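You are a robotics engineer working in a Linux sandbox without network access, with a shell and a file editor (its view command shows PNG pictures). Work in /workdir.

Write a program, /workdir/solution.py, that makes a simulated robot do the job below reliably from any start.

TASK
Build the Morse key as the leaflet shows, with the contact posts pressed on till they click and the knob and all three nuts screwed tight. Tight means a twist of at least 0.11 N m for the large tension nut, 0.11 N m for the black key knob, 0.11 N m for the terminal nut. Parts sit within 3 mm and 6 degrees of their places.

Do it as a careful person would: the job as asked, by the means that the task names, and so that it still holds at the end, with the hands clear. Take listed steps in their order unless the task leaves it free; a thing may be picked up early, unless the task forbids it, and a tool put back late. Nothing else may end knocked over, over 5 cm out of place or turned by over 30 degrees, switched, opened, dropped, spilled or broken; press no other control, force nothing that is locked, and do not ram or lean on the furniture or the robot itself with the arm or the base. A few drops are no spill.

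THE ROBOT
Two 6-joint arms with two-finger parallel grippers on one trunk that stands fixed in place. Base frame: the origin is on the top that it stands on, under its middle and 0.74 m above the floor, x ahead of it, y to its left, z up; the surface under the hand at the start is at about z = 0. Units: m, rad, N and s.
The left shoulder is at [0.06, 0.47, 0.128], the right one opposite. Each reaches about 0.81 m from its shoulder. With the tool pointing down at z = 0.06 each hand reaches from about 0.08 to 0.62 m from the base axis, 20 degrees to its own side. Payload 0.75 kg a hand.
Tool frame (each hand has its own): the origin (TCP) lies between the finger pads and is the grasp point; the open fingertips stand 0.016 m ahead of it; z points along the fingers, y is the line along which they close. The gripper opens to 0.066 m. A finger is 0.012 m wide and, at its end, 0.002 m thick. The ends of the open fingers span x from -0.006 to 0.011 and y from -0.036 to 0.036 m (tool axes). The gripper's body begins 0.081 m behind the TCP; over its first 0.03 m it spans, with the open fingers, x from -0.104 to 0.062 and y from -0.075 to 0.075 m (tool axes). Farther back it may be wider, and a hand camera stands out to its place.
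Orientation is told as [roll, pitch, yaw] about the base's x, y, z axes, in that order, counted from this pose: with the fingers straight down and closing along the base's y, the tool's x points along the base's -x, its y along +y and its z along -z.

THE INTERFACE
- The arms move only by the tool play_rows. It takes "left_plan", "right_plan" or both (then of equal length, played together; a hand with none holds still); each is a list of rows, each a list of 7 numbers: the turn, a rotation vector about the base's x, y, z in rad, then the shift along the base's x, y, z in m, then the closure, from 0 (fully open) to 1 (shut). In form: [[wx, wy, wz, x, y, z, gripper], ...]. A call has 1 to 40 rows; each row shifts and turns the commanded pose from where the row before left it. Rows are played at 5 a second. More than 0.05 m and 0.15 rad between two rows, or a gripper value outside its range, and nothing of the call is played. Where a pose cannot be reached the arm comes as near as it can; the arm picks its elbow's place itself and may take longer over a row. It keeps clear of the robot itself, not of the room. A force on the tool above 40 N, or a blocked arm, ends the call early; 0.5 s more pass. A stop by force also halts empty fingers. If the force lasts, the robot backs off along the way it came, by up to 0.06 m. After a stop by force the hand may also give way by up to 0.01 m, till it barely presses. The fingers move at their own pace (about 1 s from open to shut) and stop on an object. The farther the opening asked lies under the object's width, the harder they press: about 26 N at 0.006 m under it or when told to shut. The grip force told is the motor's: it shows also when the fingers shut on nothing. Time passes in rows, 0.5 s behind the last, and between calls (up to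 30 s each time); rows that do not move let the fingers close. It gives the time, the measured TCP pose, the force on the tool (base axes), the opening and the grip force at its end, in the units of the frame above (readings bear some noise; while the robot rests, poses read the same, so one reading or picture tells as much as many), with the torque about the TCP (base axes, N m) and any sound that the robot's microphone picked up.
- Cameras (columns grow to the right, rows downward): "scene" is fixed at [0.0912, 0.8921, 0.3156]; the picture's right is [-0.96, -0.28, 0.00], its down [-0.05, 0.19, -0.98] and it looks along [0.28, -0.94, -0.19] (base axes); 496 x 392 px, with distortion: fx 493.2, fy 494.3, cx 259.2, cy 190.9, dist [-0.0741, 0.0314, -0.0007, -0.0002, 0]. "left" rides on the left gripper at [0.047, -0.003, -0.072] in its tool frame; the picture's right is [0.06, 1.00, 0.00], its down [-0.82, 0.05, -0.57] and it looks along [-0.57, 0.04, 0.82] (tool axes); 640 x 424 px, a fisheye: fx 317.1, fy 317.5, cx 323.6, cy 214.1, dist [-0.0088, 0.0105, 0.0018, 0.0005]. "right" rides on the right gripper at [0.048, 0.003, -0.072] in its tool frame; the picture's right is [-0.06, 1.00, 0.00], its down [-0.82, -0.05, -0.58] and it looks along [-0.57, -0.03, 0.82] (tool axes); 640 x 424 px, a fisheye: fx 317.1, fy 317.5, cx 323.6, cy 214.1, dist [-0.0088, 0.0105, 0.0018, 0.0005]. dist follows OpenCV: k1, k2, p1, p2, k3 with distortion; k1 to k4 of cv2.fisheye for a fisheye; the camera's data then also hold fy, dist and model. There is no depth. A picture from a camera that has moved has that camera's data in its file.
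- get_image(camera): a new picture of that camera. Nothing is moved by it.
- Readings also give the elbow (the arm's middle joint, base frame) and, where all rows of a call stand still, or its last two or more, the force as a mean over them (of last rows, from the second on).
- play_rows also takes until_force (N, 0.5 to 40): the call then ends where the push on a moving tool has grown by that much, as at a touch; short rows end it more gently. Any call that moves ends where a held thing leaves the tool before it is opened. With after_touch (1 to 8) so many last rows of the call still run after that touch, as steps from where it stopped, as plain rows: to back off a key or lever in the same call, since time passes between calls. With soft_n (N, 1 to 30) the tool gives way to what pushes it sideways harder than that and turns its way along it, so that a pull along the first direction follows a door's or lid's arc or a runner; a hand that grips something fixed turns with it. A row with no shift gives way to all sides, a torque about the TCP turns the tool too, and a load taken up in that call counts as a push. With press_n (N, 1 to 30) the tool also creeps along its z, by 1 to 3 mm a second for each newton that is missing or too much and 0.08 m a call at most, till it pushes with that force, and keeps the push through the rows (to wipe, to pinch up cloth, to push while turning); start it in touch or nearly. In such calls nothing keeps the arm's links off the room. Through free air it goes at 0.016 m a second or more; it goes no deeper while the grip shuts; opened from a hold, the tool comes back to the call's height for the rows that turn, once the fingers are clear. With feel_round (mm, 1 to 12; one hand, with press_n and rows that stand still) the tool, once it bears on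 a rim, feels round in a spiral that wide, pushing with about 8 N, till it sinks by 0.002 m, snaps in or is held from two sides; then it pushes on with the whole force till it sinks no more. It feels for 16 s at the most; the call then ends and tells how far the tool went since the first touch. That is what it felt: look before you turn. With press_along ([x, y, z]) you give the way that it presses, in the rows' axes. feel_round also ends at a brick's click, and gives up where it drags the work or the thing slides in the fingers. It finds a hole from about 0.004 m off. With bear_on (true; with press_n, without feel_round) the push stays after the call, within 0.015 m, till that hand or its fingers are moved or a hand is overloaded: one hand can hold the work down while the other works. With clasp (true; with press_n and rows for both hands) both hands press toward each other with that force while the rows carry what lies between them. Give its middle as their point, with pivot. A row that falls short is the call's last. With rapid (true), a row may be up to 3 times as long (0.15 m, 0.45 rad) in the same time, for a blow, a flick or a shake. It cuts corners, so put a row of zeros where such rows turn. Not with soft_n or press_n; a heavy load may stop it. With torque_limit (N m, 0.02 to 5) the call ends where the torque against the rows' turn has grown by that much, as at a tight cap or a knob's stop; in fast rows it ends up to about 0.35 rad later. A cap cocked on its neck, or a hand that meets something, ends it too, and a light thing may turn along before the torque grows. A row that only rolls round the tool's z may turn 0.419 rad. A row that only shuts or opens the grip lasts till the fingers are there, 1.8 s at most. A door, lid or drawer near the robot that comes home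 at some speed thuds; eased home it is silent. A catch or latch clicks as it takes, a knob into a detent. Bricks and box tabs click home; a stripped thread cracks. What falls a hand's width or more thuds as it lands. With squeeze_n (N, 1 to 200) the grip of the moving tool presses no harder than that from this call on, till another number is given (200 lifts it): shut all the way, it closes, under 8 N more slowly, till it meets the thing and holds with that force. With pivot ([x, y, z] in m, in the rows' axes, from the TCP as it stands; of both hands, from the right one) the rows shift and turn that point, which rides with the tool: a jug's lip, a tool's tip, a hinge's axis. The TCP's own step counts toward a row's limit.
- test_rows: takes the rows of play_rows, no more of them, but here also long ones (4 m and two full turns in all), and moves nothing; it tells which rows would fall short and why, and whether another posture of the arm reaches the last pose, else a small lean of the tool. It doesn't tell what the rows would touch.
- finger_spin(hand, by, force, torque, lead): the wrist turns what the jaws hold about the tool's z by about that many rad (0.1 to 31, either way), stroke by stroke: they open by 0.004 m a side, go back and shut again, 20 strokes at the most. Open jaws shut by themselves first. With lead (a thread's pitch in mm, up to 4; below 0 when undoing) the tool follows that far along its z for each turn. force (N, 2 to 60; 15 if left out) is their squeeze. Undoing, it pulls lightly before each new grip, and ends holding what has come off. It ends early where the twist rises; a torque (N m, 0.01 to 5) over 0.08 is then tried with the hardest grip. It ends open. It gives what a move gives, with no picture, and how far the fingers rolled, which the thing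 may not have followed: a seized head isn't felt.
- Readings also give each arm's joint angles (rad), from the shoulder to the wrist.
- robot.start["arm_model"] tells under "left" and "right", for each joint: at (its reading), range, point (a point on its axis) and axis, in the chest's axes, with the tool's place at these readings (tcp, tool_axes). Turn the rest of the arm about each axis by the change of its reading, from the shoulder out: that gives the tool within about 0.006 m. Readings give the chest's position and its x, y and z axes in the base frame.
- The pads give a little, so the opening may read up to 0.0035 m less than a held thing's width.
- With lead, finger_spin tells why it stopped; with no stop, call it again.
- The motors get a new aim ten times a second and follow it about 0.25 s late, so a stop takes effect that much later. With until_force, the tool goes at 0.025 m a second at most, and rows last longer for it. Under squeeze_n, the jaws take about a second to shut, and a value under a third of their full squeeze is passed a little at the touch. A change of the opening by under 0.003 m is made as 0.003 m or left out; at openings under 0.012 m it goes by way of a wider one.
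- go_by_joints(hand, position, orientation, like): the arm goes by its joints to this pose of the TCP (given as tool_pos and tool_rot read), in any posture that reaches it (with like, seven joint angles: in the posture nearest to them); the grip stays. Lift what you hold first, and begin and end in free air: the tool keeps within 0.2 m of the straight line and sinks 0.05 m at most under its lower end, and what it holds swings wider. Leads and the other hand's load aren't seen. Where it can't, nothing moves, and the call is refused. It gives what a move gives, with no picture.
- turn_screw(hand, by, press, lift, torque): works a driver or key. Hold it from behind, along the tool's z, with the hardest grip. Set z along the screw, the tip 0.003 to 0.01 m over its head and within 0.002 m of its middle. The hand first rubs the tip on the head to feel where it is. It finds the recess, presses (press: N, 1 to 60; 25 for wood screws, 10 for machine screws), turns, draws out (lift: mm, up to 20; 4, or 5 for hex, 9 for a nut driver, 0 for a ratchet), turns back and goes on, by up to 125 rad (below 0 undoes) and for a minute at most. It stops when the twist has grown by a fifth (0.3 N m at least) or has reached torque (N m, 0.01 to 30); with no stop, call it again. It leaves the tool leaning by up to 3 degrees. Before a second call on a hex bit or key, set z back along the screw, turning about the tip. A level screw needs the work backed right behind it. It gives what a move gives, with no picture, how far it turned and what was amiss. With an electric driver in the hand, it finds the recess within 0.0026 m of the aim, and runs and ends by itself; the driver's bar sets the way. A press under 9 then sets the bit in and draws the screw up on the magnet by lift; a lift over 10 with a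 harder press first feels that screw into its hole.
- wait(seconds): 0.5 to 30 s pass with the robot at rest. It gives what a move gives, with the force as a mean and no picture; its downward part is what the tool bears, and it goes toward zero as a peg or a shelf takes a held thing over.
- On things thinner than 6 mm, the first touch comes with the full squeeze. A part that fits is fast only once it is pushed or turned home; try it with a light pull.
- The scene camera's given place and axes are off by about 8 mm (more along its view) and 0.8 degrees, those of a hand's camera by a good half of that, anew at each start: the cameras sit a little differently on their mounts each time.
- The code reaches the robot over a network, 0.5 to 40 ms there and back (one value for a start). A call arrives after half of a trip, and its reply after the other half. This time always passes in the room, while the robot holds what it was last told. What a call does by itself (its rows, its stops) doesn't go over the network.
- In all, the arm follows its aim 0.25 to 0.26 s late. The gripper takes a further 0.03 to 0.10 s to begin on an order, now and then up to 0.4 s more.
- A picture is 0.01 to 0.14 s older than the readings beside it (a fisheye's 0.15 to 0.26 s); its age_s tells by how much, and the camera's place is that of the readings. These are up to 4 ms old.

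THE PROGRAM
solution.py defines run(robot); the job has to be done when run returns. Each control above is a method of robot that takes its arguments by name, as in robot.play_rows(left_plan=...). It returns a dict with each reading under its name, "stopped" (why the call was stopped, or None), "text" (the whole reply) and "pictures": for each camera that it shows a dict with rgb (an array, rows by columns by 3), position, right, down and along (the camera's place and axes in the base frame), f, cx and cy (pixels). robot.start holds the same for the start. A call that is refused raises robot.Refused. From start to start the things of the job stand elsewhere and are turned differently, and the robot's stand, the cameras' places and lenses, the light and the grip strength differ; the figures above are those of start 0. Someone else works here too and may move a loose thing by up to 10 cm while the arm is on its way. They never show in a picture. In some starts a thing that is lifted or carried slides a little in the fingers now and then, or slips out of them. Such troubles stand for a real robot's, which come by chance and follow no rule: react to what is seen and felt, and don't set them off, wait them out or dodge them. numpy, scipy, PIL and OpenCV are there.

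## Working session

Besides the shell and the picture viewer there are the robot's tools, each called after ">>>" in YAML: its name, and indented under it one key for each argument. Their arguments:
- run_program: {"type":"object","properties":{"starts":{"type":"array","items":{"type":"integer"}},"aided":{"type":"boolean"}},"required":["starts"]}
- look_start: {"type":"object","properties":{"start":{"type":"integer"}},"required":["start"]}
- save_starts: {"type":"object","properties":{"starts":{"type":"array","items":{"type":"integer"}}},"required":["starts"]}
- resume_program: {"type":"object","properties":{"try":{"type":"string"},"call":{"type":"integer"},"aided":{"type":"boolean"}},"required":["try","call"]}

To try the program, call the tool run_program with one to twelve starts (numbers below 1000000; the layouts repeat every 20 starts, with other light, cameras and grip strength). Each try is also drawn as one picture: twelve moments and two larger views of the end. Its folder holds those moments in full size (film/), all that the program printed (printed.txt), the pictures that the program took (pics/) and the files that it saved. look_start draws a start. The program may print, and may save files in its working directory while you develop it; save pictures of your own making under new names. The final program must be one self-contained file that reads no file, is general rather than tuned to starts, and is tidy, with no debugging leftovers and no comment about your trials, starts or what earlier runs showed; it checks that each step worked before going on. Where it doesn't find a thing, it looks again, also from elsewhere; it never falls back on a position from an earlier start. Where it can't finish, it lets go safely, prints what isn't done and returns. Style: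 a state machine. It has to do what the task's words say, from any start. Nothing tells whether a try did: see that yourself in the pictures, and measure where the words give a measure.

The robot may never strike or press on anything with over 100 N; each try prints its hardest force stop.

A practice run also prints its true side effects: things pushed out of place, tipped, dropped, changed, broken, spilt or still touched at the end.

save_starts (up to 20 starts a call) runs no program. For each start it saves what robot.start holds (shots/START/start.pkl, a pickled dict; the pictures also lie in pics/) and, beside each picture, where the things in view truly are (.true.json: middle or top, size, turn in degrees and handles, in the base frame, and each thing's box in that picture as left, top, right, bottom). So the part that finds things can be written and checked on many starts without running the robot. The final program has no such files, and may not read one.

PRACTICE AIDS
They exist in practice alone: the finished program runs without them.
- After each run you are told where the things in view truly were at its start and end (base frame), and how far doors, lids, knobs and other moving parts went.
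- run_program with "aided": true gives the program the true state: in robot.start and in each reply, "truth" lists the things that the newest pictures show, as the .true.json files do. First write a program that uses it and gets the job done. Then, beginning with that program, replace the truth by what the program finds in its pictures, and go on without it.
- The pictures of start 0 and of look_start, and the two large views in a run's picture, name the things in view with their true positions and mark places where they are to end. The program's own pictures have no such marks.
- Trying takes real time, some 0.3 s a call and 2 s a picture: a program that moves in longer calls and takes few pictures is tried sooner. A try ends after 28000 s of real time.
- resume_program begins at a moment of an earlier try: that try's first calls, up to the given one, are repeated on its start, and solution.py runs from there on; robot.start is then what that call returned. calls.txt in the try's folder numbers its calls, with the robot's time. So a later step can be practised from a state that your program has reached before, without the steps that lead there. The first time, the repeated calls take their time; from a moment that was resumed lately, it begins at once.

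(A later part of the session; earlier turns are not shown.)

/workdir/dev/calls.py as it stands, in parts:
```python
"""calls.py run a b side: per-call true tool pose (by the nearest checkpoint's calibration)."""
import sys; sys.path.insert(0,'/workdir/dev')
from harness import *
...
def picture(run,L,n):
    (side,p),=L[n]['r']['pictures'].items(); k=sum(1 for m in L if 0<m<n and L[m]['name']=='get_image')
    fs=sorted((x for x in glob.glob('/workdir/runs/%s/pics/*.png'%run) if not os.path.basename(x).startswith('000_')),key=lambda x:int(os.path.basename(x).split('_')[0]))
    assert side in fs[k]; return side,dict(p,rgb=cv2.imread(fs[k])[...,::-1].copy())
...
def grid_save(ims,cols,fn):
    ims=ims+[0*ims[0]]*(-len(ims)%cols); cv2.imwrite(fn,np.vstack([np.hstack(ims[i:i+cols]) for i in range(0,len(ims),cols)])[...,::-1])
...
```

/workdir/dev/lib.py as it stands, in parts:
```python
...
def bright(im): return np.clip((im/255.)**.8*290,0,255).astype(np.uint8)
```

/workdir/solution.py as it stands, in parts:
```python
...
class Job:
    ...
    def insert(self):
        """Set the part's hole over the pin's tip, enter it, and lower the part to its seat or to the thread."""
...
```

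View /workdir/tmp/a.png

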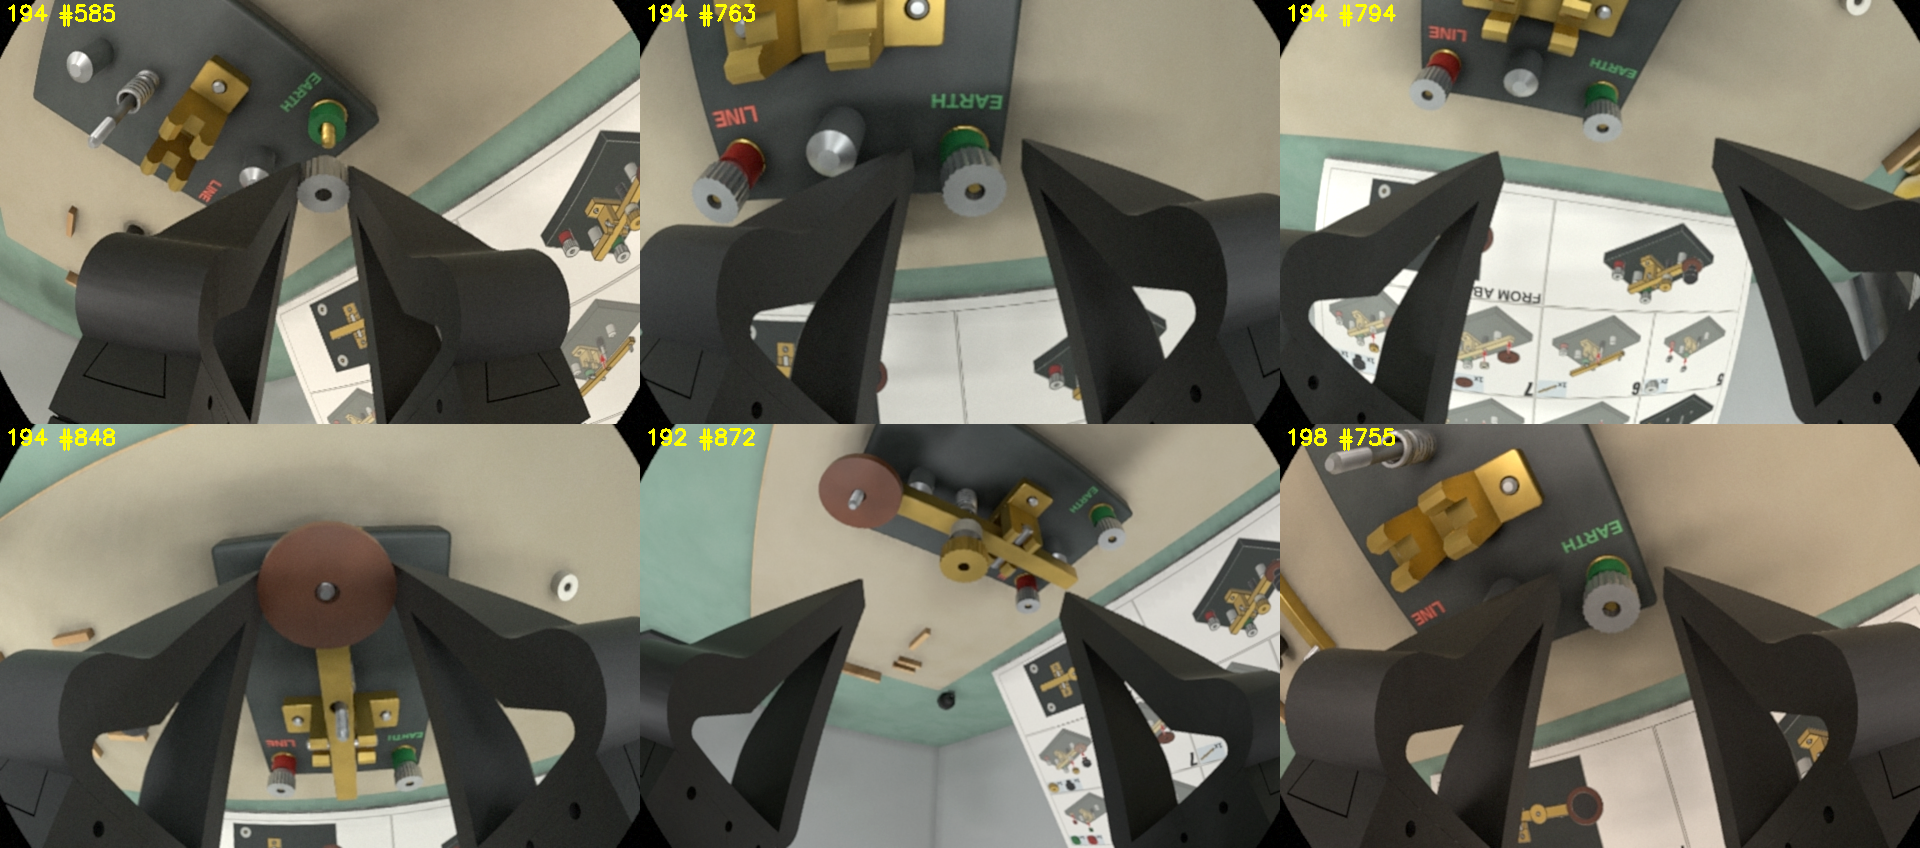

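```bash
cd /workdir; python - <<'E'
import sys; sys.path.insert(0,'/workdir/dev')
from calls import *
run='045_start198'
fs=sorted(glob.glob('runs/%s/pics/*.png'%run),key=lambda x:int(os.path.basename(x).split('_')[0]))
num=lambda x:int(os.path.basename(x).split('_')[0])
print([num(x) for x in fs[:100]])
sel=[x for x in fs if 125<=num(x)<=215][:27]+[x for x in fs if num(x)>790][:3]
ims=[]
for fn in sel:
    im=np.ascontiguousarray(bright(cv2.imread(fn)[...,::-1].copy()))[:330,70:570]; im=cv2.resize(im,None,fx=0.64,fy=0.64,interpolation=cv2.INTER_AREA); cv2.putText(im,'#%d'%num(fn),(5,20),0,0.6,(255,0,0),2); ims.append(im)
grid_save(ims,6,'tmp/a.png')
E
cmp solution.py tmp/solution_045.py && cmp solution.py runs/045_start194/solution.py && echo same; grep -n "open(\|import \|truth\|aided\|print(" solution.py
```

```text
[0, 0, 0, 3, 4, 8, 10, 13, 15, 18, 20, 24, 26, 29, 31, 34, 36, 40, 43, 46, 58, 70, 84, 90, 110, 113, 115, 118, 126, 134, 140, 146, 157, 159, 161, 164, 166, 169, 172, 181, 190, 192, 196, 206, 210, 229, 231, 234, 236, 238, 240, 242, 244, 246, 248, 251, 254, 256, 258, 260, 262, 264, 267, 269, 271, 273, 275, 278, 280, 283, 286, 288, 290, 292, 294, 297, 306, 312, 328, 330, 332, 335, 341, 344, 356, 358, 361, 363, 369, 373, 384, 388, 390, 393, 403, 407, 424, 426, 428, 431]
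same
8:import collections
9:import enum
10:import itertools
11:import math
12:import re
14:import cv2
15:import numpy as np
16:from scipy import ndimage
17:from scipy.optimize import linear_sum_assignment
18:from scipy.spatial.transform import Rotation
1889:        print(f"Setback: {self.trouble}.")
2306:            print(f"The {self.kind.name} is tight: {twist:.2f} N m after {self.turned / math.tau:.1f} turns.")
2318:        print("The Morse key is built.")
2337:        print(f"Not done: {', '.join(kind.name for kind in self.wanted())} ({self.trouble}).")
```

```bash
cd /workdir && cmp solution.py tmp/solution_045.py && echo same && python3 -m py_compile solution.py && echo compiles && wc -l solution.py && grep -nE "open\(|pickle|truth|imwrite|np\.load|np\.save|\.save\(" solution.py | head; grep -niE "#.*(trial|start [0-9]|earlier run|debug)" solution.py | head
```

```text
same
compiles
2347 solution.py
```

View /workdir/tmp/a.png

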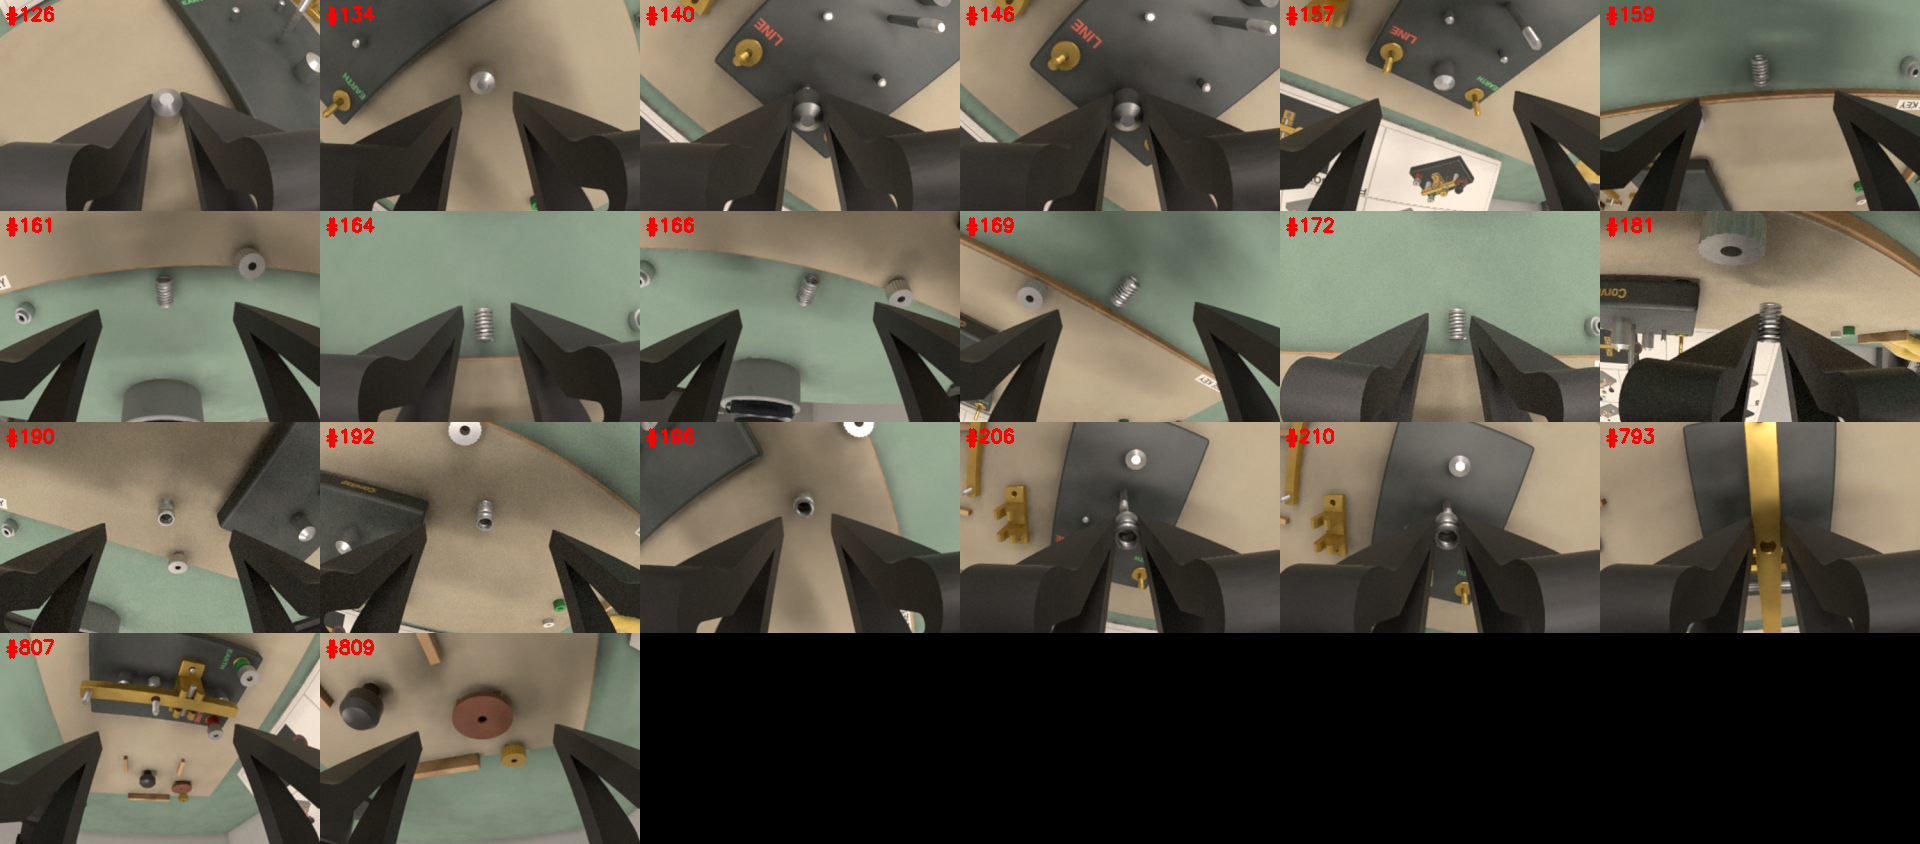

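```bash
cd /workdir && d=$(ls -d */*045*198* */*045*/*198* 2>/dev/null | head -3); echo "$d"; for x in $d; do [ -f $x/printed.txt ] && { cat $x/printed.txt | head -70; ls $x/pics | grep -v json | tr '\n' ' ' | head -c 2500; }; done; [ -z "$d" ] && find . -maxdepth 3 -type d -name '*198*'
```

```text
runs/045_start198
Setback: the coil spring was not where it had been seen.
Setback: the coil spring was not seen on its pin.
Setback: the coil spring was not where it had been seen.
Setback: the coil spring was not where it had been seen.
The terminal nut is tight: 0.20 N m after 6.1 turns.
The terminal nut is tight: 0.18 N m after 6.1 turns.
The large tension nut is tight: 0.17 N m after 6.2 turns.
The black key knob is tight: 0.31 N m after 6.1 turns.
The Morse key is built.
000_left.png 000_right.png 000_scene.png 003_left.png 004_right.png 008_left.png 010_left.png 013_left.png 015_left.png 018_left.png 020_left.png 024_right.png 026_right.png 029_right.png 031_right.png 034_right.png 036_right.png 040_left.png 043_left.png 046_left.png 058_left.png 070_right.png 084_right.png 090_right.png 1006_right.png 1013_right.png 1027_right.png 1029_right.png 1032_right.png 1034_right.png 1040_right.png 1044_right.png 1056_right.png 1060_right.png 1070_right.png 1079_right.png 1091_right.png 1101_right.png 110_right.png 1110_right.png 1124_right.png 113_right.png 1142_right.png 1153_right.png 115_right.png 1160_right.png 118_right.png 126_right.png 134_right.png 140_right.png 146_right.png 157_right.png 159_right.png 161_right.png 164_right.png 166_right.png 169_right.png 172_left.png 181_left.png 190_left.png 192_left.png 196_right.png 206_right.png 210_right.png 229_right.png 231_right.png 234_right.png 236_right.png 238_right.png 240_right.png 242_right.png 244_right.png 246_right.png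 248_right.png 251_right.png 254_left.png 256_left.png 258_left.png 260_left.png 262_left.png 264_left.png 267_left.png 269_left.png 271_left.png 273_left.png 275_left.png 278_left.png 280_left.png 283_right.png 286_right.png 288_right.png 290_right.png 292_right.png 294_right.png 297_right.png 306_right.png 312_right.png 328_right.png 330_right.png 332_right.png 335_right.png 341_right.png 344_right.png 356_right.png 358_right.png 361_right.png 363_right.png 369_right.png 373_right.png 384_right.png 388_left.png 390_left.png 393_right.png 403_right.png 407_right.png 424_right.png 426_right.png 428_right.png 431_right.png 439_right.png 442_right.png 454_right.png 458_right.png 469_right.png 482_right.png 493_right.png 502_right.png 511_right.png 531_right.png 553_right.png 565_right.png 577_right.png 580_right.png 582_right.png 585_left.png 593_left.png 601_left.png 604_left.png 606_left.png 616_left.png 624_right.png 631_right.png 634_right.png 652_right.png 656_right.png 671_right.png 683_right.png 694_right.png 703_right.png 711_right.png 733_right.png 755_right.png 768_right.png 776_right.png 779_right.png 781_right.png 783_right.png 790_right.png 793_right.png 807_right.png 809_right.png 812_right.png 814_right.png 822_right.png 825_right.png 829_right.png 835_right.png 838_left.png 840_left.png 842_left.png 851_left.png 860_right.png 868_right.png 873_right.png 887_right.png 889_right.png 891_right.png 893_right.png 900_right.png 904_right.png 91
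```

```bash
cd /workdir && sed -n '205,232p;305,332p' runs/045_start198/calls.txt | cut -c1-170; python3 - <<'E'
import cv2, numpy as np, glob
ids=[210,229,231,234,236,283,286,294,297,306,312,328,330,335,341,344,356,363,369,373,384,393,403,407,424,426,428,431]
t=[]
for i in ids:
    f=glob.glob(f'runs/045_start198/pics/{i:03d}_*.png')[0]
    im=cv2.resize(cv2.imread(f)[40:360,100:560],(276,192))
    cv2.putText(im,f'#{i}',(4,18),0,0.6,(0,0,255),2); t.append(im)
cv2.imwrite('tmp/b198.png',np.vstack([np.hstack(t[r*7:r*7+7]) for r in range(4)]))
E
```

```text
205 362.8 s play_rows
206 362.8 s get_image
207 366.5 s play_rows
208 366.6 s get_image
209 368.5 s play_rows
210 368.5 s get_image
211 370.5 s play_rows
212 370.5 s get_image
213 374.3 s play_rows
214 374.3 s get_image
215 376.2 s play_rows
216 376.2 s get_image
217 379.6 s play_rows
218 379.6 s get_image
219 382.4 s play_rows
220 385.6 s play_rows
221 385.6 s get_image
222 387.5 s play_rows
223 387.5 s get_image
224 389.5 s play_rows
225 389.5 s get_image
226 393.2 s play_rows
227 393.3 s get_image
228 395.2 s play_rows
229 395.2 s get_image
230 397.2 s play_rows
231 397.2 s get_image
232 401.0 s play_rows
305 564.9 s get_image
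306 565.9 s play_rows
307 566.9 s play_rows
308 567.8 s play_rows
309 569.3 s play_rows
310 570.1 s play_rows
311 571.4 s play_rows
312 572.1 s play_rows
313 573.0 s play_rows
314 574.7 s play_rows
315 576.0 s play_rows
316 577.6 s play_rows
317 577.6 s get_image
318 581.4 s play_rows
319 581.4 s get_image
320 587.6 s play_rows
321 587.7 s get_image
322 590.7 s play_rows
323 590.7 s get_image
324 592.1 s play_rows
325 593.0 s play_rows
326 594.1 s play_rows
327 595.3 s play_rows
328 598.3 s play_rows
329 598.3 s get_image
330 599.5 s play_rows
331 600.4 s play_rows
332 601.2 s play_rows
```

View /workdir/tmp/b198.png

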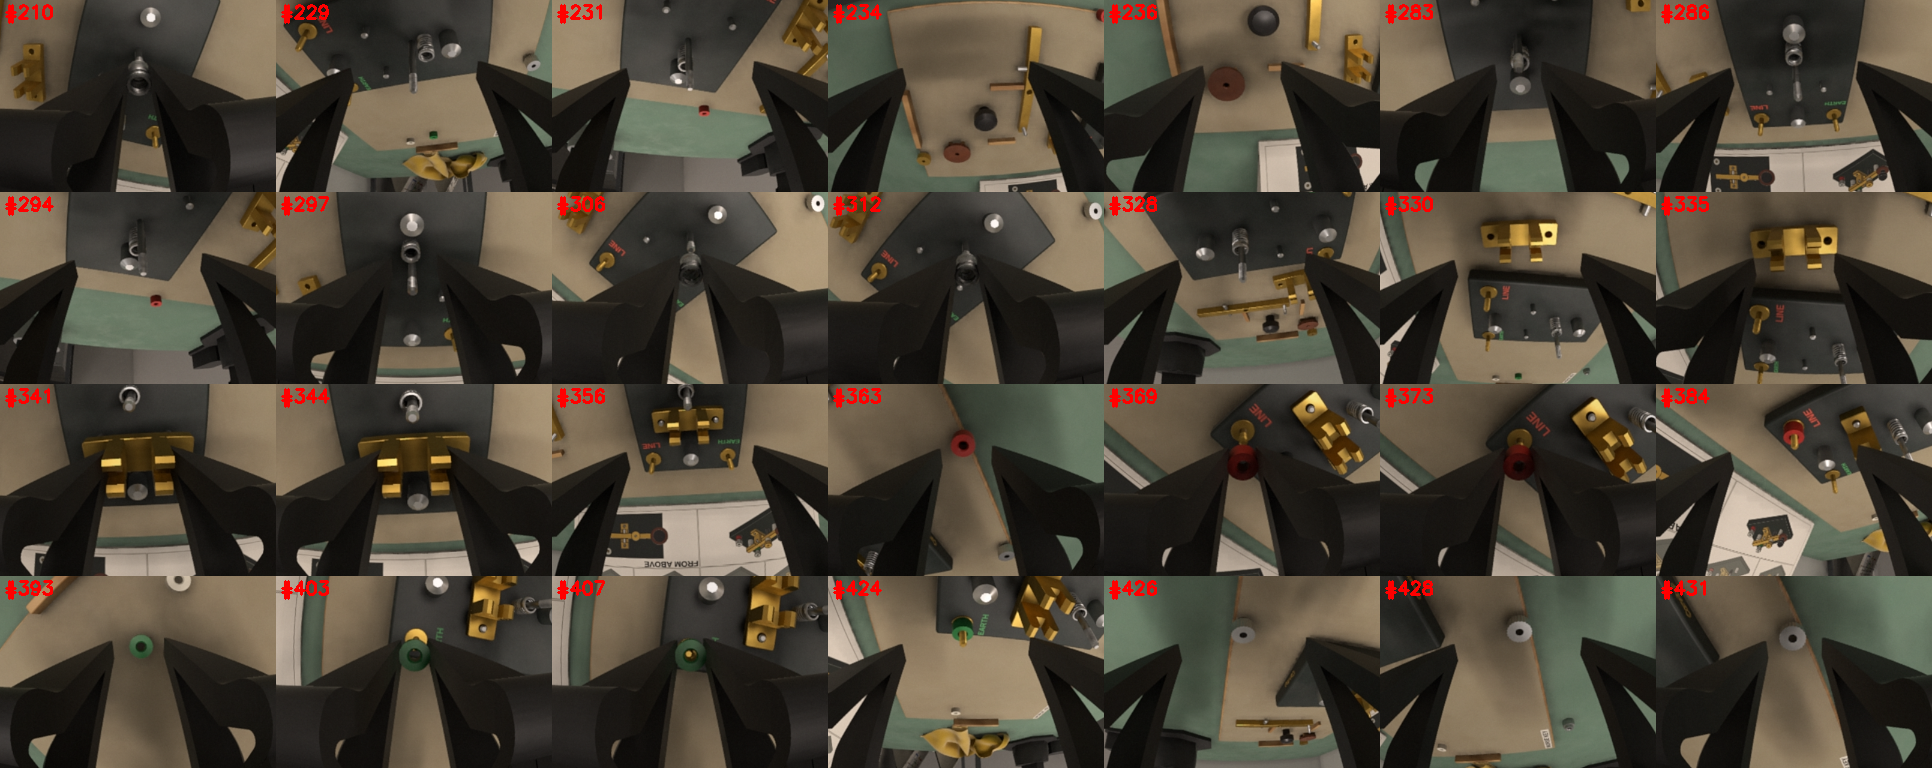

